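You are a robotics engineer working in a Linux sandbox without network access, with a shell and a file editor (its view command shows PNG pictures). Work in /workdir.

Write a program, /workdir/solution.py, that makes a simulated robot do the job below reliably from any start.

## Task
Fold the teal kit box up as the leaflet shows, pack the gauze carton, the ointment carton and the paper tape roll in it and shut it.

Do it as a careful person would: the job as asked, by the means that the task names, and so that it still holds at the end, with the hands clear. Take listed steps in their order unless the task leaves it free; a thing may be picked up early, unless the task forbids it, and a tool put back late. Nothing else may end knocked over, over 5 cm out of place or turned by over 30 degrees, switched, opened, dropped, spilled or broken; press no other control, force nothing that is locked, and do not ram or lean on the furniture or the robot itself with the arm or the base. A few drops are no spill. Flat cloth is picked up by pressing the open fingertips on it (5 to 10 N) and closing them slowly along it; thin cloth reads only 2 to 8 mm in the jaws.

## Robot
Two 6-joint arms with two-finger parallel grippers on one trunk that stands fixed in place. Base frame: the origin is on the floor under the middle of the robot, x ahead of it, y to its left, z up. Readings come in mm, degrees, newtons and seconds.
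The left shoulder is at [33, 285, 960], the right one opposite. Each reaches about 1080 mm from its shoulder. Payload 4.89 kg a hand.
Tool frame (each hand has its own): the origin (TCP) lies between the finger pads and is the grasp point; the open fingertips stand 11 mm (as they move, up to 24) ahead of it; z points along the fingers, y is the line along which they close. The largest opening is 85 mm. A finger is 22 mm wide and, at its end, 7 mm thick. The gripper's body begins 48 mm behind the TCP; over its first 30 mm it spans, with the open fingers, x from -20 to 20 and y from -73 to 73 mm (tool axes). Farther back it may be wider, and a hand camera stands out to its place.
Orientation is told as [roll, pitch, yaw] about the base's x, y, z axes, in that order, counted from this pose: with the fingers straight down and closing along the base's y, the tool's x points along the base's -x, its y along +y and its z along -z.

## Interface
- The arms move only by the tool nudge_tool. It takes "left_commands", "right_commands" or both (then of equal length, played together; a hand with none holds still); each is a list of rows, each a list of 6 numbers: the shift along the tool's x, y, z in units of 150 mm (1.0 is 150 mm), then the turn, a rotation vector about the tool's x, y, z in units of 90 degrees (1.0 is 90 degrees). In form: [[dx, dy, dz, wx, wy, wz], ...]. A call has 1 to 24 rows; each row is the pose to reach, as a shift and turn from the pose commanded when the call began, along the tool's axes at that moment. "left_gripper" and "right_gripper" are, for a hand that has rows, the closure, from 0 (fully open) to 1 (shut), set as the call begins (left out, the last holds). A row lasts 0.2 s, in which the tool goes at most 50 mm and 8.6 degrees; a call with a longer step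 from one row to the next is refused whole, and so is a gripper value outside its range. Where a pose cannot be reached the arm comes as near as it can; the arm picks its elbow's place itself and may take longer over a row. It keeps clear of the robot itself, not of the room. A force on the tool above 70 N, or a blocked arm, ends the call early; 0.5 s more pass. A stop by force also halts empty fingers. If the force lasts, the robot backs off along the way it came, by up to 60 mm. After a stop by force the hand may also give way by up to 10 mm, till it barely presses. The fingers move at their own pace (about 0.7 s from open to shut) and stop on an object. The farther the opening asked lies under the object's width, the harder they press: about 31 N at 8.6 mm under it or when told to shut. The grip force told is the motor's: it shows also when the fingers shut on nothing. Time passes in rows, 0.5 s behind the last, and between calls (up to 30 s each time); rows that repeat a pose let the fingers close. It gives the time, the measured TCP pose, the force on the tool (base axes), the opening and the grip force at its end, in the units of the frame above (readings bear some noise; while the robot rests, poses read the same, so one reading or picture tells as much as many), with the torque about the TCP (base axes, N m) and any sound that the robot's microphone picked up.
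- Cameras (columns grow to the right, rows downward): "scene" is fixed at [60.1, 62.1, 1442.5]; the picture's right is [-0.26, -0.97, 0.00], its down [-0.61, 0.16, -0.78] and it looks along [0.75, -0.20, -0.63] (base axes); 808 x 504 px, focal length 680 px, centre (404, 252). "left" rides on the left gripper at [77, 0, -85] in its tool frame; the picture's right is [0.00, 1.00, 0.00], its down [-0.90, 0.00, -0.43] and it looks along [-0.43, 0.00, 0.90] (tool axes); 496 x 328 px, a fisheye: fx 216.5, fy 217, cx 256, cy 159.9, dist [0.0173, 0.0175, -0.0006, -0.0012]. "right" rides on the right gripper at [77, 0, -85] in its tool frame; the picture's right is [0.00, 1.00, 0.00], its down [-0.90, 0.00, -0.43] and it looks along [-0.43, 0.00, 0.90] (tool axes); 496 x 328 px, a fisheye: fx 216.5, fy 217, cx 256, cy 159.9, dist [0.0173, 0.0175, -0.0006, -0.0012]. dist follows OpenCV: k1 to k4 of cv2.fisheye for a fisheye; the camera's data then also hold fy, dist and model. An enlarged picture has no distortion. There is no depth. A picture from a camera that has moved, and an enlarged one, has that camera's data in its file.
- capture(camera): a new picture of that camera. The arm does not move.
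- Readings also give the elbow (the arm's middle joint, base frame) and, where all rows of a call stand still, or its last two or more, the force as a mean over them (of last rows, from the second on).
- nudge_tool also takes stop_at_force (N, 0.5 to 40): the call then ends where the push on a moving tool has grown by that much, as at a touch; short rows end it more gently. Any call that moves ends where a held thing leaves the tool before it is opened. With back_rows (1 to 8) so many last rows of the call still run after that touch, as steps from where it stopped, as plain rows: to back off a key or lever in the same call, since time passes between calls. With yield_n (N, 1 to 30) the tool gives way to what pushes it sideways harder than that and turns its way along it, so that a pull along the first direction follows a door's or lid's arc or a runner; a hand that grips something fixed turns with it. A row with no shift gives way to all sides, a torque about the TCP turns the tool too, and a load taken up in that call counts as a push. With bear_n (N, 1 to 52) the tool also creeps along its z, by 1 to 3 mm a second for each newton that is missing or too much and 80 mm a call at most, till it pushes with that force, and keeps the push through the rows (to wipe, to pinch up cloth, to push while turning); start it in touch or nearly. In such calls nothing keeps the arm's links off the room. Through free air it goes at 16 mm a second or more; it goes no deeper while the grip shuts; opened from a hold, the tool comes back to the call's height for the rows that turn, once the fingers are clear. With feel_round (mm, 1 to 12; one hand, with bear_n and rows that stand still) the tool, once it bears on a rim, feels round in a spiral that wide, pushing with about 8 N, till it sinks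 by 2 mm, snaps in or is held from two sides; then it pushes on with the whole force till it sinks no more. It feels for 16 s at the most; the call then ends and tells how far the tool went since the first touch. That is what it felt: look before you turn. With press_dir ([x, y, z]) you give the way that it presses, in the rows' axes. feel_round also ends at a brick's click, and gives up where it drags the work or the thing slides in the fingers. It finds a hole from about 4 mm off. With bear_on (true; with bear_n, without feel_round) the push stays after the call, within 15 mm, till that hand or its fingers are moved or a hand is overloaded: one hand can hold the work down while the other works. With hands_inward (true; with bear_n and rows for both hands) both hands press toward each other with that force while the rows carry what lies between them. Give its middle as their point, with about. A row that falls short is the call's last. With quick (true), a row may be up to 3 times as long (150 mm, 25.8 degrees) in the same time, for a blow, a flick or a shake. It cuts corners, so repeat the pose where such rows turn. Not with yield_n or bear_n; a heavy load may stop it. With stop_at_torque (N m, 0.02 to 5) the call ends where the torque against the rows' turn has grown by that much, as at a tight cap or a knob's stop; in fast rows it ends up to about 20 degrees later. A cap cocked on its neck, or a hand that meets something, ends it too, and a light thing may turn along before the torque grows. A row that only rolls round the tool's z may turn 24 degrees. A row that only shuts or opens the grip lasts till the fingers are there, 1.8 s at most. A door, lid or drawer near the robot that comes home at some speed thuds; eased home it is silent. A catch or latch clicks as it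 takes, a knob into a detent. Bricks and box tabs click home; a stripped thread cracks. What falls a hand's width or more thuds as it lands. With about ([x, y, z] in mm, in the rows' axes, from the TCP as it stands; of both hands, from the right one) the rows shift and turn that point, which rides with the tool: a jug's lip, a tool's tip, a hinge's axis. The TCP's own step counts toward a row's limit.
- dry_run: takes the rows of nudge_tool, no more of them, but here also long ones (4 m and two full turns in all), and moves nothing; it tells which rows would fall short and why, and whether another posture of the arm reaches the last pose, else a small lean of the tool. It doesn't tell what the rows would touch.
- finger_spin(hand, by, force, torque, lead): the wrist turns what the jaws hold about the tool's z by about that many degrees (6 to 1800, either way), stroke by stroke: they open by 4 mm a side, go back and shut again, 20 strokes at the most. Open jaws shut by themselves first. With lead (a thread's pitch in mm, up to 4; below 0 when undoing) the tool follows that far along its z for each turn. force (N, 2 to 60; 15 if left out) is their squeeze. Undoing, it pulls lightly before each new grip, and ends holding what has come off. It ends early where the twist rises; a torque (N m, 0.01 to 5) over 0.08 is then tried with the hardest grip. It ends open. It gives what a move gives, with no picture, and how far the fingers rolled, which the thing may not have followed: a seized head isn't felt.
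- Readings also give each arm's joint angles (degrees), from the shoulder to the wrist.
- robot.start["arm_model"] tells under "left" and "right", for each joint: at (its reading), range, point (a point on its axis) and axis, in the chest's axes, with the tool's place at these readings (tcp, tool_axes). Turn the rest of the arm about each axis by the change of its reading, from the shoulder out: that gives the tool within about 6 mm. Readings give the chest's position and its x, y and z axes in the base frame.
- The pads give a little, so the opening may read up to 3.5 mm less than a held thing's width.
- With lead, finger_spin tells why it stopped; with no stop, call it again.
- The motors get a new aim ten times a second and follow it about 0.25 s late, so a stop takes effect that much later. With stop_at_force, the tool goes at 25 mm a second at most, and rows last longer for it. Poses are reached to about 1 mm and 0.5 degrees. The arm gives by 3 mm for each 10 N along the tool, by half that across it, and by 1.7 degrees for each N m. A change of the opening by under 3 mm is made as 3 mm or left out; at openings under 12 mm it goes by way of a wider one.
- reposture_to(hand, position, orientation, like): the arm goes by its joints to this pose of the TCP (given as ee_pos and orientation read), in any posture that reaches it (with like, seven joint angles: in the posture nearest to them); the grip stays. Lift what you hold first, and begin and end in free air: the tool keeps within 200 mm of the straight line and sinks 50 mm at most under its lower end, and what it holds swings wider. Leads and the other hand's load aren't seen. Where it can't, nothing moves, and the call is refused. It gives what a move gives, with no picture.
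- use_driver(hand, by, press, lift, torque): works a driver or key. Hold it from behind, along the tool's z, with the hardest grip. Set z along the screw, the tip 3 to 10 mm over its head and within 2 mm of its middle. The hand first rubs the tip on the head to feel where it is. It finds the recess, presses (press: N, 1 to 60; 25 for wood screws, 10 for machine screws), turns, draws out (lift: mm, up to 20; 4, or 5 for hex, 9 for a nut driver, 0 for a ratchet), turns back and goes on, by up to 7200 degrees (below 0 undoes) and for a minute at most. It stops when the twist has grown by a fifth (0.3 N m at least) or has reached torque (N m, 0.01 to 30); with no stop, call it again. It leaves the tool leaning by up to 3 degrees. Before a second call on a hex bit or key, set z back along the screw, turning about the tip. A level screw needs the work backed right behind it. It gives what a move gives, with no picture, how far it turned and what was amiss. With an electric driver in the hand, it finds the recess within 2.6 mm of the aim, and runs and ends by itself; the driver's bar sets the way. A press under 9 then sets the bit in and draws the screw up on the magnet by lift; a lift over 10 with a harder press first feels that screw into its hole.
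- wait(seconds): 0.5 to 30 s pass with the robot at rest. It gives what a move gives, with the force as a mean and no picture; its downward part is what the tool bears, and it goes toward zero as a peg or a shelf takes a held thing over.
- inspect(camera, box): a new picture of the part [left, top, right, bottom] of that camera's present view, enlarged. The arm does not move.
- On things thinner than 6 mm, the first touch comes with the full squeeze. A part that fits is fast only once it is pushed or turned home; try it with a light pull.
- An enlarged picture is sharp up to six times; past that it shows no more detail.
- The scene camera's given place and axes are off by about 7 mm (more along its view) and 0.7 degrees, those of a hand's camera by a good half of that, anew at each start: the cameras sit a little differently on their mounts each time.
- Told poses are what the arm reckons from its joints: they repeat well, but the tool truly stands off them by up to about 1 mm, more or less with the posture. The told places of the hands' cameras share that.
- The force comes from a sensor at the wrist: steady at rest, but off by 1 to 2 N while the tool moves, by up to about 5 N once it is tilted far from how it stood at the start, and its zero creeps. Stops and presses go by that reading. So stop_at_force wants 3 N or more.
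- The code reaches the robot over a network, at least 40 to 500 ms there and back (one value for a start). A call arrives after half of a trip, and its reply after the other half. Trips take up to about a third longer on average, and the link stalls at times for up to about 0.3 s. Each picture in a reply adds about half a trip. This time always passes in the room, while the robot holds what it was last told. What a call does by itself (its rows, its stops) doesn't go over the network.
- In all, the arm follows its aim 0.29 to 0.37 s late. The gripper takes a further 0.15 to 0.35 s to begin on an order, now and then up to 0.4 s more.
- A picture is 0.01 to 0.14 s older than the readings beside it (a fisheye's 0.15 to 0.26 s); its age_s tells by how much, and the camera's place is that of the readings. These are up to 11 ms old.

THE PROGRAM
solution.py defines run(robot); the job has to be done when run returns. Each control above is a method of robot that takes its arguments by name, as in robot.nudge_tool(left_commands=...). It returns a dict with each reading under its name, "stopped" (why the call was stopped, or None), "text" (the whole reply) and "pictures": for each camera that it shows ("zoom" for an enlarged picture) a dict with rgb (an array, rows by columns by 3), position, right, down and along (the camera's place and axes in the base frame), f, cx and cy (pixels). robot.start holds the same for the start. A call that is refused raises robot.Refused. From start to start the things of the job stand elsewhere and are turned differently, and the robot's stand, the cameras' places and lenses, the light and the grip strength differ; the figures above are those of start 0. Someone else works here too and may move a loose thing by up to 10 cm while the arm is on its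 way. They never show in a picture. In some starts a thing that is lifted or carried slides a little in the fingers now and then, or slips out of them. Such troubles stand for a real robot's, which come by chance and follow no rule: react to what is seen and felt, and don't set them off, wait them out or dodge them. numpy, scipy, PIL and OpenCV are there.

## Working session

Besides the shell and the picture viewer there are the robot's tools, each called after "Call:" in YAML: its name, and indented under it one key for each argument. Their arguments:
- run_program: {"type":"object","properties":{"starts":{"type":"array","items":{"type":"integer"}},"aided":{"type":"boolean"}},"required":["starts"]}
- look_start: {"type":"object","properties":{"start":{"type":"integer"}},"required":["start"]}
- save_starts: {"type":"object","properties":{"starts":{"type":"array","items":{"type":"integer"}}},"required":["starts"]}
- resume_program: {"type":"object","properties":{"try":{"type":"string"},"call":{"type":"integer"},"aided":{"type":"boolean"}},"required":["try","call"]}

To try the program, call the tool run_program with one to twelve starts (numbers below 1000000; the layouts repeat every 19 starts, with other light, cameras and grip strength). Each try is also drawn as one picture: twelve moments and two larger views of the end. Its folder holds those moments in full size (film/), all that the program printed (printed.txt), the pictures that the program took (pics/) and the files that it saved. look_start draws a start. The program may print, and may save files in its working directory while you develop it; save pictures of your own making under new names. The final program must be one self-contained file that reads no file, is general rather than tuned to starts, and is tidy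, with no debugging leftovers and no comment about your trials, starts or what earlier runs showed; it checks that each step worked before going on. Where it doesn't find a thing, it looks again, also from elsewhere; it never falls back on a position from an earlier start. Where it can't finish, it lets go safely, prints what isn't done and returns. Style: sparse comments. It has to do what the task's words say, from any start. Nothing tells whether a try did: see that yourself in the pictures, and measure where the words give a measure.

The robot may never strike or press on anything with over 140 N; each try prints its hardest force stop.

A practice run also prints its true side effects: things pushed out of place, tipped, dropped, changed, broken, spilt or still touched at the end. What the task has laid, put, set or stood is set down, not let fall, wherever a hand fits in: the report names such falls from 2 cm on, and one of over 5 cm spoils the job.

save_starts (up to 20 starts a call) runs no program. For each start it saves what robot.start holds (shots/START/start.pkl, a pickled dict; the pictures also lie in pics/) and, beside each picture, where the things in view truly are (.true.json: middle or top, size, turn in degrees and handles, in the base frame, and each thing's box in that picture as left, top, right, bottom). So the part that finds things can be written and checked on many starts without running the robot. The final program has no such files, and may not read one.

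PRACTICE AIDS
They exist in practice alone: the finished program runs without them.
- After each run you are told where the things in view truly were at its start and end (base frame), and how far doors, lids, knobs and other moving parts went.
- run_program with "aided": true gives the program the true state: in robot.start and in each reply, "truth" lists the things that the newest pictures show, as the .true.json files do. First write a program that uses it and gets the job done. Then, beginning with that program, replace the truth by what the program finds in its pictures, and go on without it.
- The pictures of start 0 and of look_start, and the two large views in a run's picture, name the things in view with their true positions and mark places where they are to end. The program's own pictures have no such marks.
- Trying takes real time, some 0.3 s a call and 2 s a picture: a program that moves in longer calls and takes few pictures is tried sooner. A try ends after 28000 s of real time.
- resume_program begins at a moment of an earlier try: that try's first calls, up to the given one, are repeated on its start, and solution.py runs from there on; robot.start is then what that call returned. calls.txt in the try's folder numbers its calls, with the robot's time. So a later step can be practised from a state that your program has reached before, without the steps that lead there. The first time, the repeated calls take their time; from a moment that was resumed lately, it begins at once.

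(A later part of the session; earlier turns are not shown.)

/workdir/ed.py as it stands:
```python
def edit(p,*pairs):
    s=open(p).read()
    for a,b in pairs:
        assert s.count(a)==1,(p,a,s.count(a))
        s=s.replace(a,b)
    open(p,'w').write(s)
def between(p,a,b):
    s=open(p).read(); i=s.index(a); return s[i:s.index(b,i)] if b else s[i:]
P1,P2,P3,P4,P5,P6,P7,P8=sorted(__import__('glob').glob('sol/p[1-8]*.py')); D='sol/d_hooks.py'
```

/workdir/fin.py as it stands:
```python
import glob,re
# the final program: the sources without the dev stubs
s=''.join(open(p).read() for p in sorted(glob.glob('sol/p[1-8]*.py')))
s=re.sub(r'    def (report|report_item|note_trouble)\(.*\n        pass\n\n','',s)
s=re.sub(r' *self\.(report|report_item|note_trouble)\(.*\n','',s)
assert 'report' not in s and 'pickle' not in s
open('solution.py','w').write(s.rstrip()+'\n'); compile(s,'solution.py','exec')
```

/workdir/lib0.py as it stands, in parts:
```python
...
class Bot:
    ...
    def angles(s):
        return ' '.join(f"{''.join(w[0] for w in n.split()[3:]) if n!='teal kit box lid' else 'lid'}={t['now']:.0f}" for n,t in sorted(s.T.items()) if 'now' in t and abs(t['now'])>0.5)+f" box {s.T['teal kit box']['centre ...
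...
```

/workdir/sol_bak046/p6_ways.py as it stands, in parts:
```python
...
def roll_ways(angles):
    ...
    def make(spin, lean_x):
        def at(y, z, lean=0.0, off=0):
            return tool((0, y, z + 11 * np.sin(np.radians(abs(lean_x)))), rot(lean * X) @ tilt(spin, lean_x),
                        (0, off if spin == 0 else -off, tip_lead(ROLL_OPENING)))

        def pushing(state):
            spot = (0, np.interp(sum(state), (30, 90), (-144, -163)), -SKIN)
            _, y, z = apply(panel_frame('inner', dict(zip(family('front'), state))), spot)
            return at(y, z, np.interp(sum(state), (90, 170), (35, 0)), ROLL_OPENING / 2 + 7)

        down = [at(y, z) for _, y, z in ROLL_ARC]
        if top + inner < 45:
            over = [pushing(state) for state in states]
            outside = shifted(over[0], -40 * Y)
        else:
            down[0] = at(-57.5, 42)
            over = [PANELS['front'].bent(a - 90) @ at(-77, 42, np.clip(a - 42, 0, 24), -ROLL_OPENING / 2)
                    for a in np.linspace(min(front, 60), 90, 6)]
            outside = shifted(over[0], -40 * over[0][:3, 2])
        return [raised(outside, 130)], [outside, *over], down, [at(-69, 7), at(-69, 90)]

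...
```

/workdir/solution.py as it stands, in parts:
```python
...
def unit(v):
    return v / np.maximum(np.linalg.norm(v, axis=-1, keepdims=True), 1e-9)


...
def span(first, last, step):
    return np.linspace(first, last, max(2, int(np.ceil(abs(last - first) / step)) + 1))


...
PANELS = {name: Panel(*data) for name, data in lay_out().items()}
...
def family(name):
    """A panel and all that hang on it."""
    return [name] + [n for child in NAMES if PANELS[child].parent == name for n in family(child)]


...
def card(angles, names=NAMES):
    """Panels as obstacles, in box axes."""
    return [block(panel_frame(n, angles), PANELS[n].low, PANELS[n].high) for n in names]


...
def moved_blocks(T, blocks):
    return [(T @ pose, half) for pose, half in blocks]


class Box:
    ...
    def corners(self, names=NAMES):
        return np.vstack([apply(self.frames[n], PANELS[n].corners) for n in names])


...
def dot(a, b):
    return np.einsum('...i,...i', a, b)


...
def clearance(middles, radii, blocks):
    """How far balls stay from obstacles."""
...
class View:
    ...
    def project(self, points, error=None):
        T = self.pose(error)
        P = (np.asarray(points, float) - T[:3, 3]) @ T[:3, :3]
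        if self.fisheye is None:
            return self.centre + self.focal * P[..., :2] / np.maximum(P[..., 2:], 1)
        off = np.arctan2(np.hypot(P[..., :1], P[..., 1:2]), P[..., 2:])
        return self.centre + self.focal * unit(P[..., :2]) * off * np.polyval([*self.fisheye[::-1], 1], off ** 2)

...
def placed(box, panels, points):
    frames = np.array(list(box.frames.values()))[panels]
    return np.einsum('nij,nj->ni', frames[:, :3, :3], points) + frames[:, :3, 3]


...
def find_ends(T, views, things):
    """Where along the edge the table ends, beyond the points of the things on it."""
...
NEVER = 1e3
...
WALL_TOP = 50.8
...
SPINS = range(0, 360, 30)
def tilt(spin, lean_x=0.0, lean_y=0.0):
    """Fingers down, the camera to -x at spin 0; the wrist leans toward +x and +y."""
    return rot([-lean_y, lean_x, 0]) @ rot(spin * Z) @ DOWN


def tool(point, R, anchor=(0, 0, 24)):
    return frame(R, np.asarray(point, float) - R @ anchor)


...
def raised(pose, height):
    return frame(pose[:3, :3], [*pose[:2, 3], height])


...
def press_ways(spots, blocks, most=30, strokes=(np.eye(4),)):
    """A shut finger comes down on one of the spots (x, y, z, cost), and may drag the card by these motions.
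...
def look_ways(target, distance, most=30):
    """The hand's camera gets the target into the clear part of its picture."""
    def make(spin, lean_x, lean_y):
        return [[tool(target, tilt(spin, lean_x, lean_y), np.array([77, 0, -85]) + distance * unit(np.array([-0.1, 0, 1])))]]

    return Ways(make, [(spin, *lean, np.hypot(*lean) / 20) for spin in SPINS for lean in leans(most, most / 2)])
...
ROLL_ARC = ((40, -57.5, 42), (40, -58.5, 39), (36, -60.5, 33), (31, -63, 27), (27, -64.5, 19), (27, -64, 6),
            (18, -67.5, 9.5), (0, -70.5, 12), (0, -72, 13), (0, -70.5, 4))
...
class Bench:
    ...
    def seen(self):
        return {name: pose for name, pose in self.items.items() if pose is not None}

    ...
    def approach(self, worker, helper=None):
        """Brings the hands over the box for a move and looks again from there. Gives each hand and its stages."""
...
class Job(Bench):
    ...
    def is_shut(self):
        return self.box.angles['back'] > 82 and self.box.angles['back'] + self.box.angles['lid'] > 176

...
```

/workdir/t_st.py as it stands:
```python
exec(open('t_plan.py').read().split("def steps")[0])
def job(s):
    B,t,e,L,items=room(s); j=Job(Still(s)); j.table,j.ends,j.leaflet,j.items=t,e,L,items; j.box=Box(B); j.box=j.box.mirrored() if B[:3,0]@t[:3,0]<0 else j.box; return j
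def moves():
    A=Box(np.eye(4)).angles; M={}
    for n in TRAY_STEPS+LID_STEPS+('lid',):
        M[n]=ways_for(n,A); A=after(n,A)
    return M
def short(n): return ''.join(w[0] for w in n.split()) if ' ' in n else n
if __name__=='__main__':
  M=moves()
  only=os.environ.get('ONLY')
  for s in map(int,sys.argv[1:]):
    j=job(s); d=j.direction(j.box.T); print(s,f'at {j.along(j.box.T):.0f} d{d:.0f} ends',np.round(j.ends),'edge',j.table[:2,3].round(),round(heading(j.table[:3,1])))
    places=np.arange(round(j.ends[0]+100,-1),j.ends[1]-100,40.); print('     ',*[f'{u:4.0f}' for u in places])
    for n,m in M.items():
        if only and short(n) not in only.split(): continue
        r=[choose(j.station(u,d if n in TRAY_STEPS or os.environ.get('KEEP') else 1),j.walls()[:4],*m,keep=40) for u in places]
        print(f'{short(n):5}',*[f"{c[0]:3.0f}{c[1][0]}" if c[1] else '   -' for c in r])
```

Call:
resume_program:
  try: "064_start55"
  call: 541
  aided: true

```text
start 55: the program ran to its end; ended at 1410 s after 92 calls; force stops 0; side effects: none; picture: runs/066_start55/film.png
truly, at the start (base frame, mm): teal kit box middle [722.0, -195.0, 741.0], turned -123.0 degrees; gauze carton middle [1120.0, -386.0, 751.0], turned -177.0 degrees; teal kit box inside top [723.0, -196.0, 743.0], turned -123.0 degrees; ointment carton middle [955.0, -519.0, 750.0], turned 169.0 degrees; paper tape roll middle [620.0, 247.0, 749.0], turned 79.0 degrees; teal kit box right side middle [658.0, -291.0, 741.0], turned to 0.0 degrees (shut 90.0, open 0.0); teal kit box right front ear middle [575.0, -236.0, 741.0], turned to -0.0 degrees (shut 90.0, open 0.0); teal kit box left front ear middle [702.0, -43.0, 741.0], turned to -0.0 degrees (shut 90.0, open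 0.0); teal kit box inner wall middle [594.0, -111.0, 741.0], turned to 0.0 degrees (shut 90.0, open 0.0); teal kit box right back ear middle [740.0, -345.0, 741.0], turned to 0.0 degrees (shut 90.0, open 0.0); teal kit box wall top middle [617.0, -126.0, 741.0], turned to -0.0 degrees (shut 90.0, open 0.0); teal kit box front wall middle [640.0, -141.0, 741.0], turned to -0.0 degrees (shut 90.0, open 0.0); teal kit box right lid wing middle [826.0, -390.0, 741.0], turned to 0.0 degrees (shut 90.0, open 0.0); teal kit box back wall middle [804.0, -249.0, 741.0], turned to -0.0 degrees (shut 90.0, open 0.0); teal kit box left side middle [786.0, -98.0, 741.0], turned to 0.0 degrees (shut 90.0, open 0.0); leaflet middle [929.0, 42.0, 873.0], turned -48.0 degrees
truly, at the end (base frame, mm): teal kit box middle [554.0, -38.0, 741.0], turned -138.0 degrees; teal kit box inside top [556.0, -40.0, 743.0], turned -138.0 degrees
truly, parts that move: teal kit box right side turns from 90 (shut) to 0 (open) degrees: 0 at the start, 0 to 151.1 on the way, 90.4 at the end; teal kit box right front ear turns from 90 (shut) to 0 (open) degrees: -0 at the start, -46.5 to 152.8 on the way, 89.6 at the end; teal kit box left front ear turns from 90 (shut) to 0 (open) degrees: -0 at the start, -40.6 to 152.7 on the way, 89.6 at the end; teal kit box inner wall turns from 90 (shut) to 0 (open) degrees: 0 at the start, 0 to 108.7 on the way, 93.3 at the end; teal kit box right back ear turns from 90 (shut) to 0 (open) degrees: 0 at the start, -46.4 to 157.1 on the way, 89.6 at the end; teal kit box wall top turns from 90 (shut) to 0 (open) degrees: -0 at the start, -0 to 98.6 on the way, 85.9 at the end; teal kit box front wall turns from 90 (shut) to 0 (open) degrees: -0 at the start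, -0 to 90.6 on the way, 89.4 at the end; teal kit box right lid wing turns from 90 (shut) to 0 (open) degrees: 0 at the start, 0 to 162.2 on the way, 95.8 at the end
```

```bash
cd /workdir; cat runs/066_start55/log.txt | cut -c1-300
```

```text
#543 shut
   plan r[180,55,0] l[0,90,0]
 550 see -46,-274,-0.4 err [-0.6  0.5] 0.1 0.84/501 sd0.3
 TROUBLE 559 Failed injected in persist shut swing_lid
 572 see -43,-270,-2.5 err [ 0.3 -1.6] -0.1 0.82/471 sd0.2 back=54(51) lid=44(48)
#572 carry
   plan l[0,0]
 577 see -43,-271,-2.5 err [-0.  -1.3] -0.1 0.89/397 sd0.3
 585 see -46,-271,-0.7 err [-0.4 -1.3] -0.3 0.88/410 sd0.3
#585 shut
   plan r[180,60,0] l[-20,90,0]
 591 see -45,-270,-0.7 err [ 0.1 -1.9] -0.2 0.82/488 sd0.2
 605 see -48,-274,-3.5 err [2.3 0.8] -0.1 0.67/310 sd0.2 back=89(88) lid=91(94)
 619 see1 -46,-278,-3.5 err [-2.4  1.7] -0.0 0.86/735 sd0.2 back=85(88) lid=94(94)
#619 push_in
   plan l[0,15]
 624 see -47,-276,-3.6 err [-0.6  1.4] -0.2 0.98/165 sd0.6
 631 see -122,-271,-3.8 err [0.2 0.7] -0.3 0.93/169 sd0.3 lid=95(94)
True
#631 let_go
# 633 end {'front': 89, 'top': 86, 'inner': 93, 'back': 88, 'lid': 94, 'flap': 86, 'ns': 90, 'nfe': 90, 'nbe': 90, 'nw': 96, 'fs': 90, 'ffe': 90, 'fbe': 90, 'fw': 99}
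```

```bash
cd /workdir; export OMP_NUM_THREADS=1; cat > t_e.py <<'E'
from ed import *
edit(P8,("self.box.angles['back'] > 82 and self.box.angles['back'] + self.box.angles['lid'] > 176","self.box.angles['back'] > 80 and self.box.angles['back'] + self.box.angles['lid'] > 175"))
E
python t_e.py; python fin.py; wc solution.py; cat sol/p1_geom.py sol/p2_arm.py
```

```text
  2256  13725 108905 solution.py
"""Folds the kit box up from its blank, packs it and shuts it.

Card can only be lifted from below, so the blank is worked with one side over the table's front edge.
Box axes: x toward that edge, y toward the lid, z up from the table; they are left-handed where the
blank lies the other way round. Lengths are in mm, angles in degrees, poses are 4 x 4 matrices.
"""
import contextlib
import itertools
import re

import cv2
import numpy as np
from scipy.spatial.transform import Rotation

X, Y, Z = np.eye(3)
DOWN = np.diag([-1.0, 1.0, -1.0])
HANDS = ('left', 'right')
OTHER = {'left': 'right', 'right': 'left'}


class Failed(Exception):
    """A step could not be done."""


class NoWay(Failed):
    """The arms cannot make a move."""


# ---------------------------------------------------------------- geometry

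def rot(vector):
    return cv2.Rodrigues(np.radians(np.asarray(vector, float)))[0]


def rotvec(R):
    return np.degrees(Rotation.from_matrix(R).as_rotvec())


def frame(R=np.eye(3), p=(0, 0, 0)):
    T = np.eye(4)
    T[:3, :3], T[:3, 3] = R, p
    return T


def apply(T, points):
    return np.asarray(points, float) @ T[:3, :3].T + T[:3, 3]


def shifted(T, by):
    return frame(T[:3, :3], T[:3, 3] + by)


def heading(v):
    return np.degrees(np.arctan2(v[1], v[0]))


def wrap(angle, period=360):
    return (angle + period / 2) % period - period / 2


def unit(v):
    return v / np.maximum(np.linalg.norm(v, axis=-1, keepdims=True), 1e-9)


def grid(*axes):
    return np.array(list(itertools.product(*axes)), float)


def span(first, last, step):
    return np.linspace(first, last, max(2, int(np.ceil(abs(last - first) / step)) + 1))


def blend(A, B, t):
    R = A[:3, :3] @ rot(t * rotvec(A[:3, :3].T @ B[:3, :3]))
    return frame(R, A[:3, 3] + t * (B[:3, 3] - A[:3, 3]))


def gap(A, B):
    """Distance and angle between two poses."""
    cos = (np.trace(A[:3, :3].T @ B[:3, :3]) - 1) / 2
    return np.linalg.norm(A[:3, 3] - B[:3, 3]), np.degrees(np.arccos(np.clip(cos, -1, 1)))


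def block(T, low, high):
    """An obstacle: the pose of its middle and its half sizes."""
    low, high = np.asarray(low, float), np.asarray(high, float)
    return T @ frame(p=(low + high) / 2), (high - low) / 2


# ---------------------------------------------------------------- the box

SKIN = 1.4  # half the card's thickness


def strip(y0, y1, x0, x1=None):
    x1 = x1 or x0
    return [(-x0, y0), (x0, y0), (x1, y1), (-x1, y1)]


def lay_out():
    """Panel name: (parent, outline in the flat blank, whose first edge is the crease)."""
    panels = {
        'base': (None, strip(-74, 74, 91.5)),
        'front': ('base', strip(-74, -122, 91.5)),
        'top': ('front', strip(-122, -129, 88)),
        'inner': ('top', strip(-129, -174, 88, 86)),
        'back': ('base', strip(74, 122, 91.5)),
        'lid': ('back', strip(122, 260, 87.2)),
        'flap': ('lid', strip(260, 300, 82, 71)),
    }
    for side, sign in (('near', 1), ('far', -1)):
        for name, parent, outline in (
                ('side', 'base', [(91.5, -70.7), (91.5, 70.7), (139.5, 70.7), (139.5, -70.7)]),
                ('front ear', side + ' side', [(94, -70.7), (137.5, -70.7), (137.5, -110), (128, -130), (94, -130)]),
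                ('back ear', side + ' side', [(95, 70.7), (137.6, 70.7), (137.6, 106), (128, 126), (95, 126)]),
                ('wing', 'lid', [(87.2, 254), (87.2, 128.5), (96, 131.5), (104, 138), (115, 151), (127, 171),
                                 (127, 237.5)])):
            panels[f'{side} {name}'] = (parent, [(sign * x, y) for x, y in outline])
    return panels


class Panel:
    def __init__(self, parent, outline):
        self.parent = parent
        self.corners = np.c_[np.array(outline, float), np.zeros(len(outline))]
        self.ends = np.roll(self.corners, -1, axis=0)
        normals = np.cross(unit(self.ends - self.corners), Z)
        self.normals = normals * np.sign(np.sum(normals * (self.corners - self.corners.mean(0)), 1))[:, None]
        self.limits = np.sum(self.normals * self.corners, 1)
        self.out = -self.normals[0]
        self.axis = np.cross(self.out, Z)
        self.length = np.ptp(self.corners @ self.out)
        self.low, self.high = self.corners.min(0) - SKIN * Z, self.corners.max(0) + SKIN * Z

    def holds(self, points, rim=0.0):
        return (points @ self.normals.T - self.limits).max(-1) < rim

    def bent(self, angle):
        R = rot(angle * self.axis)
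        return frame(R, self.corners[0] - R @ self.corners[0])


PANELS = {name: Panel(*data) for name, data in lay_out().items()}
NAMES = list(PANELS)
FLOORS = ('base', 'back', 'lid')  # the panels that lie flat while the box is open
WALLS = [name for name in NAMES if name not in FLOORS]


def family(name):
    """A panel and all that hang on it."""
    return [name] + [n for child in NAMES if PANELS[child].parent == name for n in family(child)]


def panel_frame(name, angles):
    """From flat coordinates to box axes."""
    panel = PANELS[name]
    return panel_frame(panel.parent, angles) @ panel.bent(angles.get(name, 0.0)) if panel.parent else frame(p=SKIN * Z)


def card(angles, names=NAMES):
    """Panels as obstacles, in box axes."""
    return [block(panel_frame(n, angles), PANELS[n].low, PANELS[n].high) for n in names]


def higher_than(level, blocks):
    return [(pose, half) for pose, half in blocks if pose[2, 3] + np.abs(pose[2, :3]) @ half > level]


def moved_blocks(T, blocks):
    return [(T @ pose, half) for pose, half in blocks]


class Box:
    def __init__(self, T, angles=None):
        self.T = T
        self.angles = dict.fromkeys(NAMES[1:], 0.0) | (angles or {})
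        self.frames = {name: T @ panel_frame(name, self.angles) for name in NAMES}

    def moved(self, shift=(0, 0, 0), yaw=0.0, angles=None):
        return Box(frame(rot(yaw * Z) @ self.T[:3, :3], self.T[:3, 3] + shift), self.angles | (angles or {}))

    def mirrored(self):
        """The same box with its x reversed, so that near and far change names."""
        swap = {'near': 'far', 'far': 'near'}
        return Box(self.T @ np.diag([-1, 1, 1, 1]),
                   {' '.join(swap.get(word, word) for word in name.split()): a for name, a in self.angles.items()})

    def corners(self, names=NAMES):
        return np.vstack([apply(self.frames[n], PANELS[n].corners) for n in names])


def in_room(T, poses):
    """Tool poses given in the axes T, which may be mirrored, as poses in the room."""
    return T @ np.asarray(poses) @ np.diag([1, np.sign(np.linalg.det(T)), 1, 1])


# ---------------------------------------------------------------- the arms

ARM_BASE = np.array([60.0, 420.0, 960.0])
MIRROR = {'left': np.array([1.0, 1, 1]), 'right': np.array([1.0, -1, 1])}
UPPER, FORE, OFFSET, LINK, TOOL = 425.0, 392.0, 134.0, 100.0, 242.0
JOINT_LOW = np.array([-100.0, -90, 5, -60, 15, -172])
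JOINT_HIGH = np.array([80.0, 108, 160, 268, 144, 172])
WIDEST = 85.0


def dot(a, b):
    return np.einsum('...i,...i', a, b)


def joints(hand, T):
    """Joint angles for tool poses, elbow up; the elbow's angle is negative beyond reach."""
    x, z = T[..., :3, 0] * MIRROR[hand], T[..., :3, 2] * MIRROR[hand]
    wrist = T[..., :3, 3] * MIRROR[hand] - TOOL * z - ARM_BASE
    pan = np.arctan2(wrist[..., 1], wrist[..., 0]) + np.arcsin(
        OFFSET / np.maximum(OFFSET, np.hypot(wrist[..., 0], wrist[..., 1])))
    out = np.stack([np.cos(pan), np.sin(pan), 0 * pan], -1)
    across = np.cross(Z, out)
    link = unit(np.cross(z, across))
    tip = wrist - LINK * link
    r, h = dot(tip, out), tip[..., 2]
    cos = (r * r + h * h - UPPER ** 2 - FORE ** 2) / (2 * UPPER * FORE)
    elbow = np.arccos(np.clip(cos, -1, 1))
    shoulder = np.arctan2(r, h) - np.arctan2(FORE * np.sin(elbow), UPPER + FORE * np.cos(elbow))
    pitch = np.arctan2(-link[..., 2], dot(link, out))
    return np.degrees(np.stack([
        -pan, shoulder, elbow - np.maximum(cos - 1, 0), shoulder + elbow - pitch,
        np.arccos(np.clip(-dot(z, across), -1, 1)), np.arctan2(dot(x, np.cross(z, link)), -dot(x, link))], -1))


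ARM_RADII = np.array([78.0] * 2 + [66.0] * 2 + [52.0] * 4 + [64.0] * 3 + [46.0] * 5 + [46.0] * 8)
SHYNESS = np.r_[[22] * 5, 10, 20, 52, 32, [0] * 7, 26, 0, [2] * 6]  # the robot keeps the other arm so much farther off
FIXED, UPPER_ARM, FOREARM = 2, 11, 17  # this many of the arm's balls reach to its shoulder, elbow and wrist
MAST = np.array([(-47, y, 1547, 51) for y in range(-58, 59, 29)] + [(-90, 0, z, 33) for z in range(820, 1540, 35)], float)
TRUNK = [block(np.eye(4), (-300, -900, 0), (168, 900, 815)), block(np.eye(4), (-300, -900, 0), (100, 900, 1600))]


def chain(hand, q):
    """Tool poses for joint angles, and the middles of balls that cover the arm."""
    pan, shoulder, elbow, bend, tilt, spin = np.moveaxis(np.radians(q)[..., None], -2, 0)
    out = np.cos(pan) * X - np.sin(pan) * Y
    across = np.cross(Z, out)
    upper = UPPER * (np.sin(shoulder) * out + np.cos(shoulder) * Z)
    fore = FORE * (np.sin(shoulder + elbow) * out + np.cos(shoulder + elbow) * Z)
    link = np.cos(shoulder + elbow - bend) * out - np.sin(shoulder + elbow - bend) * Z
    z = -across * np.cos(tilt) - np.cross(link, across) * np.sin(tilt)
    x = np.cross(z, link) * np.sin(spin) - link * np.cos(spin)
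    end = upper + fore
    wrist = end - OFFSET * across + LINK * link
    balls = ([0 * out + h * Z for h in (-120, 0)] + [-d * across for d in (70, 145)]
             + [t * upper - 138 * across for t in (0.2, 0.4, 0.6, 0.8)] + [upper - d * across for d in (140, 70, 0)]
             + [upper + t * fore - 7 * across for t in (0.2, 0.36, 0.52, 0.68, 0.84)]
             + [end - d * across for d in (-10, 55)] + [wrist - d * link for d in (115, 55)]
             + [wrist + d * z for d in (-15, 25, 65, 105)])
    x, z = x * MIRROR[hand], z * MIRROR[hand]
    T = np.zeros(x.shape[:-1] + (4, 4))
    T[..., :3, :] = np.stack([x, np.cross(z, x), z, (wrist + ARM_BASE) * MIRROR[hand] + TOOL * z], -1)
    T[..., 3, 3] = 1
    return T, (np.stack(balls, -2) + ARM_BASE) * MIRROR[hand]


def tip_lead(opening):
    """How far the fingertips stand ahead of the TCP."""
    return 24 - 13 * (opening / WIDEST) ** 2


PADS = 12  # this many of the gripper's balls cover the finger pads


def gripper_balls(opening):
    g, t = opening / 2, tip_lead(opening)
    pads = [(x, s * (g + y), t - z, r) for s in (-1, 1) for x in (-6, 6)
            for y, z, r in ((3, 5, 5), (3.5, 17, 5.5), (7, 31, 6.5))]
    links = [(x, s * y, z, 11) for s in (-1, 1) for x in (-9, 9)
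             for y, z in ((g + 14, t - 50), (0.6 * g + 38, -46), (0.3 * g + 52, -64), (0.2 * g + 38, -82))]
    body = [(0, 0, -62 + (opening < 20) * 20, 20), (0, 0, -105, 42), (77, 0, -89, 24), (-50, 0, -105, 27)]
    return np.array(pads + links + body, float)


def carried(poses, balls):
    """The middles of balls that ride with the tool."""
    return np.einsum('...ij,kj->...ki', poses[..., :3, :3], balls[:, :3]) + poses[..., None, :3, 3]


def clearance(middles, radii, blocks):
    """How far balls stay from obstacles."""
    least = np.full(middles.shape[:-2], 500.0)
    for T, half in blocks:
        out = np.abs((middles - T[:3, 3]) @ T[:3, :3]) - half
        beyond = np.maximum(out, 0)
        least = np.minimum(least, (np.sqrt(dot(beyond, beyond)) + np.minimum(out.max(-1), 0) - radii).min(-1))
    return least


def ball_gaps(a, ra, b, rb):
    square = dot(a, a)[..., :, None] + dot(b, b)[..., None, :] - 2 * a @ np.swapaxes(b, -1, -2)
    return (np.sqrt(np.maximum(square, 0)) - ra[:, None] - rb).min((-1, -2))


class Posture:
    """One arm along a path: the balls that cover it, gripper first."""

    def __init__(self, hand, poses, opening, load=()):
        grip = np.array([*gripper_balls(opening), *load])
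        self.balls = np.concatenate([carried(poses, grip), chain(hand, joints(hand, poses))[1]], -2)
        self.radii = np.r_[grip[:, 3], ARM_RADII]
        self.shy_radii = np.r_[grip[:, 3], ARM_RADII + SHYNESS]
        self.gripper = len(grip)

    def own_room(self):
        """Clearance of hand and wrist from the rest of the arm and from the trunk."""
        def part(*spans):
            which = np.r_[spans]
            return self.balls[..., which, :], self.radii[which]

        first = self.gripper
        hand, wrist = slice(PADS, first), slice(first + FOREARM - 1, len(self.radii))
        return np.min([ball_gaps(*part(hand, slice(-6, 0)), *part(slice(first, first + UPPER_ARM))),
                       ball_gaps(*part(hand), *part(slice(first + UPPER_ARM, first + FOREARM))) + 10,
                       2 * (ball_gaps(*part(wrist), *part(first)) - 46), 2 * clearance(*part(slice(0, first), wrist), TRUNK)], 0)

    def room(self, blocks, first=0):
        """Clearance from obstacles, of the moving balls from the given one on."""
        moving = np.r_[first:self.gripper, self.gripper + FIXED:len(self.radii)]
        return clearance(self.balls[..., moving, :], self.radii[moving], blocks)
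```

```bash
cd /workdir; cat sol/p4_room.py; awk 'length>120' solution.py | wc -l; awk '{ if (length>m) m=length } END {print m}' solution.py; python -m pyflakes solution.py 2>&1 | head; cat > t_un.py <<'E'
import ast,re,collections
s=open('solution.py').read(); t=ast.parse(s)
defs=set()
for n in ast.walk(t):
    if isinstance(n,(ast.FunctionDef,ast.ClassDef)): defs.add(n.name)
    if isinstance(n,ast.Name) and isinstance(n.ctx,ast.Store): defs.add(n.id)
    if isinstance(n,ast.Attribute) and isinstance(n.ctx,ast.Store): defs.add(n.attr)
    if isinstance(n,ast.alias): defs.add(n.asname or n.name)
c=collections.Counter(re.findall(r'\w+',s))
print('once:',[d for d in defs if c[d]<2])
for f in ast.walk(t):
    if isinstance(f,ast.FunctionDef):
        st={n.id for n in ast.walk(f) if isinstance(n,ast.Name) and isinstance(n.ctx,ast.Store)}|{a.arg for a in f.args.args}
        ld={n.id for n in ast.walk(f) if isinstance(n,ast.Name) and isinstance(n.ctx,ast.Load)}
        if st-ld-{'_','self'}: print(f.name,st-ld-{'_','self'})
E
python t_un.py
```

```text
# ---------------------------------------------------------------- the room

def plane(T, xs, ys):
    """The points of a raster in the plane of T, by x and y."""
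    return apply(T, grid(xs, ys, [0])).reshape(len(xs), len(ys), 3)


def darkening(views, T, xs, ys, width):
    """How steeply the table's plane darkens along x and y, as a mean over the views; teal does not count."""
    total, count = 0, 0.5
    for view in views:
        rgb = view.sample(plane(T, xs, ys))
        light = np.where(tealness(rgb) < 0.02, np.log(rgb[..., 0] + rgb[..., 1] + 10), np.nan)
        slope = -np.stack(np.gradient(cv2.GaussianBlur(light, (0, 0), width)), -1)
        size = np.linalg.norm(slope, axis=-1, keepdims=True)
        total = total + np.nan_to_num(slope / (size + 0.04 / width))
        count = count + np.isfinite(size)
    return total / count ** 0.7


def strongest_line(views, T, xs, ys, turns=(0,), width=1):
    """The line across x at which the plane darkens most: its strength, and axes that have it as their y."""
    points, slope, best = grid(xs, ys), darkening(views, T, xs, ys, width).reshape(-1, 2), []
    for turn in turns:
        across, along = rot(turn * Z)[:2, :2].T
        score = np.maximum(slope @ across - np.abs(slope @ along), 0)
        sums = np.histogram(points @ across, xs - (xs[1] - xs[0]) / 2, weights=score)[0]
        sums = np.convolve(sums, [0.5, 1, 0.5], 'same')
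        best.append((sums.max(), turn, xs[sums.argmax()]))
    strength, turn, distance = max(best)
    return strength, T @ frame(rot(turn * Z)) @ frame(p=distance * X)


def find_edge(box, views):
    """The table's axes: the origin on its front edge, x off that edge, y along it away from the robot."""
    lines = [strongest_line(views, box.T @ frame(np.diag([side, 1, 1]), 45 * Y), np.arange(60, 340, 4.0),
                            np.arange(-480, 480, 4.0), np.arange(-42, 42, 0.5)) for side in (1, -1)]
    T = max(lines, key=lambda line: line[0])[1]
    T = strongest_line(views, T, np.arange(-24, 24.0), np.arange(-400, 400.0), np.arange(-2, 2, 0.1), 2)[1]
    return T @ np.diag([1, np.sign(T[:3, 1] @ T[:3, 3]), 1, 1])


def find_ends(T, views, things):
    """Where along the edge the table ends, beyond the points of the things on it."""
    ends = []
    for sign in (-1, 1):
        first = (sign * apply(np.linalg.inv(T), things)[:, 1]).max() + 15
        line = strongest_line(views, T @ frame(np.column_stack([sign * Y, -X, Z])),
                              np.arange(first, first + 360, 4.0), np.arange(20, 500, 4.0))[1]
        ends.append(apply(np.linalg.inv(T), line[:3, 3])[1])
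    return ends


LEAFLET = (324, 420)  # up its slope and across
LEAFLET_LEAN = 35


def find_leaflet(T, views):
    """The leaflet's axes: the origin in the middle of its foot, x up its slope, z out of its face."""
    foot = strongest_line(views, T, np.arange(-460, -260, 3.0), np.arange(-360, 360, 3.0), np.arange(-6, 6, 0.5))[1]
    F = foot @ frame(rot([0, -90 - LEAFLET_LEAN, 0]) @ np.diag([1, 1, -1]))
    xs, ys, wide = np.arange(6, LEAFLET[0], 5.0), np.arange(-500, 500, 5.0), LEAFLET[1] // 5
    sides = darkening(views, F, xs, ys, 1)[..., 1].mean(0)
    teal = np.mean([tealness(view.sample(plane(F, xs, ys))) > 0.08 for view in views], (0, 1))
    score = np.convolve(teal, np.ones(wide + 1), 'valid') / teal.sum() + sides[wide:] - sides[:-wide]
    return F @ frame(p=ys[score.argmax() + wide // 2] * Y)


GAUZE, OINTMENT, TAPE = 'gauze carton', 'ointment carton', 'paper tape roll'
SIZES = {GAUZE: (58, 55, 22), OINTMENT: (92, 28, 21), TAPE: (44, 44, 19)}


def item_block(name, pose, margin=0.0):
    half = np.array(SIZES[name]) * [0.5, 0.5, 1] + margin
    return block(pose, half * [-1, -1, 0], half)


def item_balls(name):
    """Balls that cover an item, in its own axes."""
    length, width, height = SIZES[name]
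    if name == TAPE:
        return np.array([(*(13 * rot(turn * Z)[0, :2]), height / 2, 9.5) for turn in range(0, 360, 45)])
    spots = grid(span(10 - length / 2, length / 2 - 10, 14), span(10 - width / 2, width / 2 - 10, 14), [height / 2])
    return np.c_[spots, np.full(len(spots), 10.5)]


def ring_mean(image, inner, outer, step):
    axis = step * np.arange(-int(outer / step), int(outer / step) + 1)
    radius = np.hypot(*np.meshgrid(axis, axis))
    kernel = ((radius >= inner) & (radius <= outer)).astype(np.float32)
    known = cv2.filter2D(np.isfinite(image).astype(np.float32), -1, kernel)
    total = cv2.filter2D(np.nan_to_num(image).astype(np.float32), -1, kernel)
    return np.where(known > 0.8 * kernel.sum(), total / np.maximum(known, 1), np.nan)


def tints(rgb, ground):
    """Logarithms of red, green and blue against the usual colour of the ground."""
    ground = ground[np.isfinite(ground[..., 0])]
    plain = ground[tealness(ground) < 0.05]
    usual = np.median(plain if len(plain) > 10 else np.vstack([ground, [120, 105, 85]]), 0)
    return np.moveaxis(np.log((rgb + 8) / (usual + 8)), -1, 0)


def likeness(name, rgb, step):
    """How much each place of a top view looks like the middle of this item; about 1 where it is."""
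    r, g, b = tints(rgb, rgb)
    if name == TAPE:
        hole, ring, around = (ring_mean(b + r, *radii, step) for radii in ((0, 10), (14.5, 20.5), (25, 31)))
        return np.minimum(0.6 * (ring - hole), 1.25 * (ring - around) + 0.5)
    tint = b - g - 0.45 * (g - r) - 0.17 if name == GAUZE else r - g - 0.06 - np.maximum(g - b, 0)
    return ring_mean(np.clip(tint / 0.12, 0, 1), 0, 26 if name == GAUZE else 18, step)


def spot_item(name, views, T, xs, ys, most=1):
    """The likeliest place of an item that lies on the plane of T, and how sure that is."""
    points = plane(T, xs, ys)
    maps = np.array([likeness(name, view.sample(points + SIZES[name][2] * Z), xs[1] - xs[0]) for view in views])
    score = np.nansum(np.clip(maps, -0.2, most), 0) / (np.isfinite(maps).sum(0) + 0.4)
    return points.reshape(-1, 3)[score.argmax()], score.max()


def fit_carton(name, views, place):
    """The pose at which the carton's silhouette stands out best from its ground."""
    length, width, height = SIZES[name]
    rim = np.array([row for s in (-0.5, 0.5) for t in np.linspace(-0.42, 0.42, 12)
                    for row in ((t * length, s * width, 0, 0, 2 * s, 0), (s * length, t * width, 0, 2 * s, 0, 0))])
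    around = place + 70 * np.array([rot(turn * Z)[0] for turn in range(0, 360, 6)])
    grounds = [(view, view.sample(around)) for view in views if view.shows(view.project(around)).sum() > 15]

    def contrast(view, ground, points):
        rgb = view.sample(points)
        r, g, b = tints(rgb, ground)
        return np.minimum(np.abs(r - g) + np.abs(b - g) + np.maximum(b, 0), 0.35) * (tealness(rgb) < 0.12)

    yaw = 0
    for turns, radius, step, band in ((range(0, 180, 6), 40, 4, 4), (range(-6, 7, 2), 5, 1, 2), (range(-2, 3), 1, 0.5, 1.2)):
        places, best = place + grid(*[span(-radius, radius, step)] * 2, [0]), []
        for turn in turns:
            R = rot((yaw + turn) * Z)
            points, normals, score = rim[:, :3] @ R.T, rim[:, 3:] @ R.T, np.zeros(len(places))
            for view, ground in grounds:
                facing = (dot(normals, view.eye() - place - points) > 0)[:, None]
                inner = points + np.where(facing, band * (Z - 0.5 * normals), height * Z - band * normals)
                outer = points + np.where(facing, 0, height * Z) + band * normals
                score += np.nansum(contrast(view, ground, places[:, None] + inner)
                                   - contrast(view, ground, places[:, None] + outer), 1)
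            best.append((score.max(), yaw + turn, tuple(places[score.argmax()])))
        _, yaw, place = max(best)
        place = np.array(place)
    return frame(rot(yaw * Z), place)


def find_item(name, views, T, xs, ys):
    """The pose of an item on the plane of T, or None."""
    place, sure = spot_item(name, views, T, xs, ys)
    if sure < 0.2:
        return None
    if name == TAPE:
        return frame(p=spot_item(name, views, frame(p=place), *[np.arange(-42, 43.0)] * 2, most=5)[0])
    return fit_carton(name, views, place)
19
129
python3.13: No module named pyflakes
once: ['run']
```

```bash
cd /workdir; grep -nE '.{121,}' sol/p[1-8]*.py | grep -v 'self.report'
```

```text
sol/p2_arm.py:38:MAST = np.array([(-47, y, 1547, 51) for y in range(-58, 59, 29)] + [(-90, 0, z, 33) for z in range(820, 1540, 35)], float)
sol/p2_arm.py:124:                       2 * (ball_gaps(*part(wrist), *part(first)) - 46), 2 * clearance(*part(slice(0, first), wrist), TRUNK)], 0)
sol/p3_view.py:186:            return np.concatenate([(dot(v.project(placed(moved, panels, flat), tried.get(v.camera)), normals) - at) * size
sol/p4_room.py:136:    for turns, radius, step, band in ((range(0, 180, 6), 40, 4, 4), (range(-6, 7, 2), 5, 1, 2), (range(-2, 3), 1, 0.5, 1.2)):
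sol/p5_rig.py:94:        keys = [{h: p[min(k, len(p) - 1)] for h, p in paths.items()} for k in range(max(map(len, paths.values())) + rest)]
sol/p6_ways.py:59:            other_costs, other_choices, others, other_radii = np.zeros(1), [None], idle.balls[None, None], idle.shy_radii + 12
sol/p6_ways.py:115:    return card(angles, still) + [b for a in span(angles[name], last, 30) for b in card(angles | {name: a}, family(name))]
sol/p6_ways.py:143:        return [[tool(target, tilt(spin, lean_x, lean_y), np.array([77, 0, -85]) + distance * unit(np.array([-0.1, 0, 1])))]]
sol/p6_ways.py:289:        return [raised(outside, 130)], [outside, *upright], [at(y, z) for _, y, z in ROLL_ARC], [at(-69, 7), at(-69, 90)]
sol/p6_ways.py:317:            return at(0.62 * total, 0.38 * total, np.interp(total, (20, 70), (74, 70)), np.interp(total, (0, 90), (20, 45)))
sol/p6_ways.py:346:    raised_lid = [b for total in (90, 104) for b in card(angles | {'back': 0.62 * total, 'lid': 0.38 * total}, family('lid'))]
sol/p6_ways.py:379:    choices = [(share, spin, x, y, np.hypot(x, y) / 20 + 100 * (0.3 - share) ** 2) for share in (0.3, 0.15, 0, -0.15, -0.3)
sol/p7_bench.py:59:        things = [self.box.corners()] + [pose[:3, 3] + [[-20], [20]] * self.table[:3, 1] for pose in self.seen().values()]
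sol/p7_bench.py:70:        return [name for name, pose in self.seen().items() if any(PANELS[p].holds((inverse @ pose)[:3, 3]) for p in panels)]
sol/p8_job.py:4:BENDS = {'far side': 160, 'near side': 157, 'far wing': 172, 'near wing': 169, 'flap': 112, 'front': 90, 'top': 97, 'back': 90}
sol/p8_job.py:136:        return clearance(np.asarray(points)[:, None], np.zeros(1), [b for T in poses for b in moved_blocks(T, card({}))])
sol/p8_job.py:298:                hand, (_, touch, _) = self.approach(press_ways([(x, -70.5, WALL_TOP, 0)], card(self.box.angles), most=8))
sol/p8_job.py:319:        return [(*spots[k], yaw, costs[k]) for k in np.argsort(costs)[:16] if costs[k] < NEVER for yaw in range(0, 360, 30)]
sol/p8_job.py:439:            others = [item_block(n, np.linalg.inv(self.box.T) @ pose, 1) for n, pose in self.seen().items() if n != name]
```

```bash
cd /workdir; export OMP_NUM_THREADS=1; cp solution.py /tmp/before.py; cat > t_e.py <<'E'
from ed import *
edit(P2,('''MAST = np.array([(-47, y, 1547, 51) for y in range(-58, 59, 29)] + [(-90, 0, z, 33) for z in range(820, 1540, 35)], float)
''','''# Balls that cover the robot's head and its mast, which hide part of the room from the scene camera.
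MAST = np.array([(-47, y, 1547, 51) for y in range(-58, 59, 29)] + [(-90, 0, z, 33) for z in range(820, 1540, 35)])
'''),('''- 46), 2 * clearance(''','''- 46),
                       2 * clearance('''))
edit(P3,('''            return np.concatenate([(dot(v.project(placed(moved, panels, flat), tried.get(v.camera)), normals) - at) * size
                                   for v, panels, flat, normals, at, size in matches])
''','''            return np.concatenate([
                (dot(view.project(placed(moved, panels, flat), tried.get(view.camera)), normals) - at) * size
                for view, panels, flat, normals, at, size in matches])
'''))
edit(P4,('''    yaw = 0
    for turns, radius, step, band in ((range(0, 180, 6), 40, 4, 4), (range(-6, 7, 2), 5, 1, 2), (range(-2, 3), 1, 0.5, 1.2)):
''','''    yaw, passes = 0, ((range(0, 180, 6), 40, 4, 4), (range(-6, 7, 2), 5, 1, 2), (range(-2, 3), 1, 0.5, 1.2))
    for turns, radius, step, band in passes:
'''))
edit(P5,('''        keys = [{h: p[min(k, len(p) - 1)] for h, p in paths.items()} for k in range(max(map(len, paths.values())) + rest)]
''','''        count = max(map(len, paths.values())) + rest
        keys = [{h: path[min(k, len(path) - 1)] for h, path in paths.items()} for k in range(count)]
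'''))
edit(P6,('''            other_costs, other_choices, others, other_radii = np.zeros(1), [None], idle.balls[None, None], idle.shy_radii + 12
''','''            other_costs, other_choices = np.zeros(1), [None]
            others, other_radii = idle.balls[None, None], idle.shy_radii + 12
'''),('''    return card(angles, still) + [b for a in span(angles[name], last, 30) for b in card(angles | {name: a}, family(name))]
''','''    moving = [b for a in span(angles[name], last, 30) for b in card(angles | {name: a}, family(name))]
    return card(angles, still) + moving
'''),('''    def make(spin, lean_x, lean_y):
        return [[tool(target, tilt(spin, lean_x, lean_y), np.array([77, 0, -85]) + distance * unit(np.array([-0.1, 0, 1])))]]
''','''    focus = np.array([77, 0, -85]) + distance * unit(np.array([-0.1, 0, 1]))

    def make(spin, lean_x, lean_y):
        return [[tool(target, tilt(spin, lean_x, lean_y), focus)]]
'''),('''        return [raised(outside, 130)], [outside, *upright], [at(y, z) for _, y, z in ROLL_ARC], [at(-69, 7), at(-69, 90)]
''','''        down = [at(y, z) for _, y, z in ROLL_ARC]
        return [raised(outside, 130)], [outside, *upright], down, [at(-69, 7), at(-69, 90)]
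'''),('''            return at(0.62 * total, 0.38 * total, np.interp(total, (20, 70), (74, 70)), np.interp(total, (0, 90), (20, 45)))
''','''            x, roll = np.interp(total, (20, 70), (74, 70)), np.interp(total, (0, 90), (20, 45))
            return at(0.62 * total, 0.38 * total, x, roll)
'''),('''for total in (90, 104) for b in card(angles''','''for total in (90, 104)
                  for b in card(angles'''),
('''(0.3 - share) ** 2) for share in (0.3, 0.15, 0, -0.15, -0.3)
               for spin in SPINS for x in''','''(0.3 - share) ** 2)
               for share in (0.3, 0.15, 0, -0.15, -0.3) for spin in SPINS
               for x in'''))
edit(P7,('''        things = [self.box.corners()] + [pose[:3, 3] + [[-20], [20]] * self.table[:3, 1] for pose in self.seen().values()]
        self.ends = find_ends(self.table, views, np.vstack(things))
''','''        things = [pose[:3, 3] + [[-20], [20]] * self.table[:3, 1] for pose in self.seen().values()]
        self.ends = find_ends(self.table, views, np.vstack([self.box.corners(), *things]))
'''),('''self.seen().items() if any(PANELS[p]''','''self.seen().items()
                if any(PANELS[p]'''))
edit(P8,("""'near wing': 169, 'flap': 112,""","""'near wing': 169,
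         'flap': 112,"""),('''        return clearance(np.asarray(points)[:, None], np.zeros(1), [b for T in poses for b in moved_blocks(T, card({}))])
''','''        blocks = [b for T in poses for b in moved_blocks(T, card({}))]
        return clearance(np.asarray(points)[:, None], np.zeros(1), blocks)
'''),('''                hand, (_, touch, _) = self.approach(press_ways([(x, -70.5, WALL_TOP, 0)], card(self.box.angles), most=8))
''','''                pressing = press_ways([(x, -70.5, WALL_TOP, 0)], card(self.box.angles), most=8)
                hand, (_, touch, _) = self.approach(pressing)
'''),('''if costs[k] < NEVER for yaw in range(0, 360, 30)]''','''if costs[k] < NEVER
                for yaw in range(0, 360, 30)]'''),('''@ pose, 1) for n, pose in self.seen()''','''@ pose, 1)
                      for n, pose in self.seen()'''))
E
python t_e.py; python fin.py; grep -cE '.{121,}' solution.py; python t_un.py; diff /tmp/before.py solution.py | grep -c '^>' ; time python t_dry.py 5 2>&1 | tail -5 | cut -c1-600; python fin.py; grep -n "#" solution.py | grep -v -- '-----' | cut -c1-170
```

```text
0
once: ['run']
41
5 calls 297 rows 3225 cpu 77 [-89, -89, -89, -89, -89, -89, -89] prep:views8 moved g
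92:SKIN = 1.4  # half the card's thickness
145:FLOORS = ('base', 'back', 'lid')  # the panels that lie flat while the box is open
232:SHYNESS = np.r_[[22] * 5, 10, 20, 52, 32, [0] * 7, 26, 0, [2] * 6]  # the robot keeps the other arm so much farther off
233:FIXED, UPPER_ARM, FOREARM = 2, 11, 17  # this many of the arm's balls reach to its shoulder, elbow and wrist
234:# Balls that cover the robot's head and its mast, which hide part of the room from the scene camera.
268:PADS = 12  # this many of the gripper's balls cover the finger pads
633:LEAFLET = (324, 420)  # up its slope and across
742:GRIP_STEP = 3.0  # the fingers close on a carton in steps this small, so as not to dent it
743:FELT = 3.0  # the least grip force that tells of a thing between them
960:PACE = np.array([1, 1, 1, 0.6, 0.6, 0.3])  # how much each joint's turn moves the arm
1102:EDGE = 46.0  # where the table's edge runs under the box
1105:PRELOAD = 5.0  # a finger that is sent this far into the card presses with about 15 N
1106:FINGER = grid((-11, 11), (-7, 7), np.arange(-30, 0.1))  # the edges of the shut fingers, from the middle of their tip
1299:# Opening, y and height while the inner wall goes down. A fingertip that has to slide down a slope would curl.
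1300:# The pinch rises with the wall as its tabs ride over the base, and then draws them down into their slots.
1459:TYPICAL_HEIGHT = 740.0  # of a table; a first guess only
1470:        self.doubts = (), ()  # hinges that a move may have changed, and guesses at how they stand
1697:# How far a crease is bent at first, and the least angle at which it should come to rest.
1702:SPRING = 0.6  # the share of a bend that stays after it has been held for a while
real	1m17.445s
user	1m17.078s
sys	0m0.276s
```

```bash
cd /workdir; rm -rf sol_bak067; cp -r sol sol_bak067; cp solution.py final_067.py
```

```text
(no output)
```

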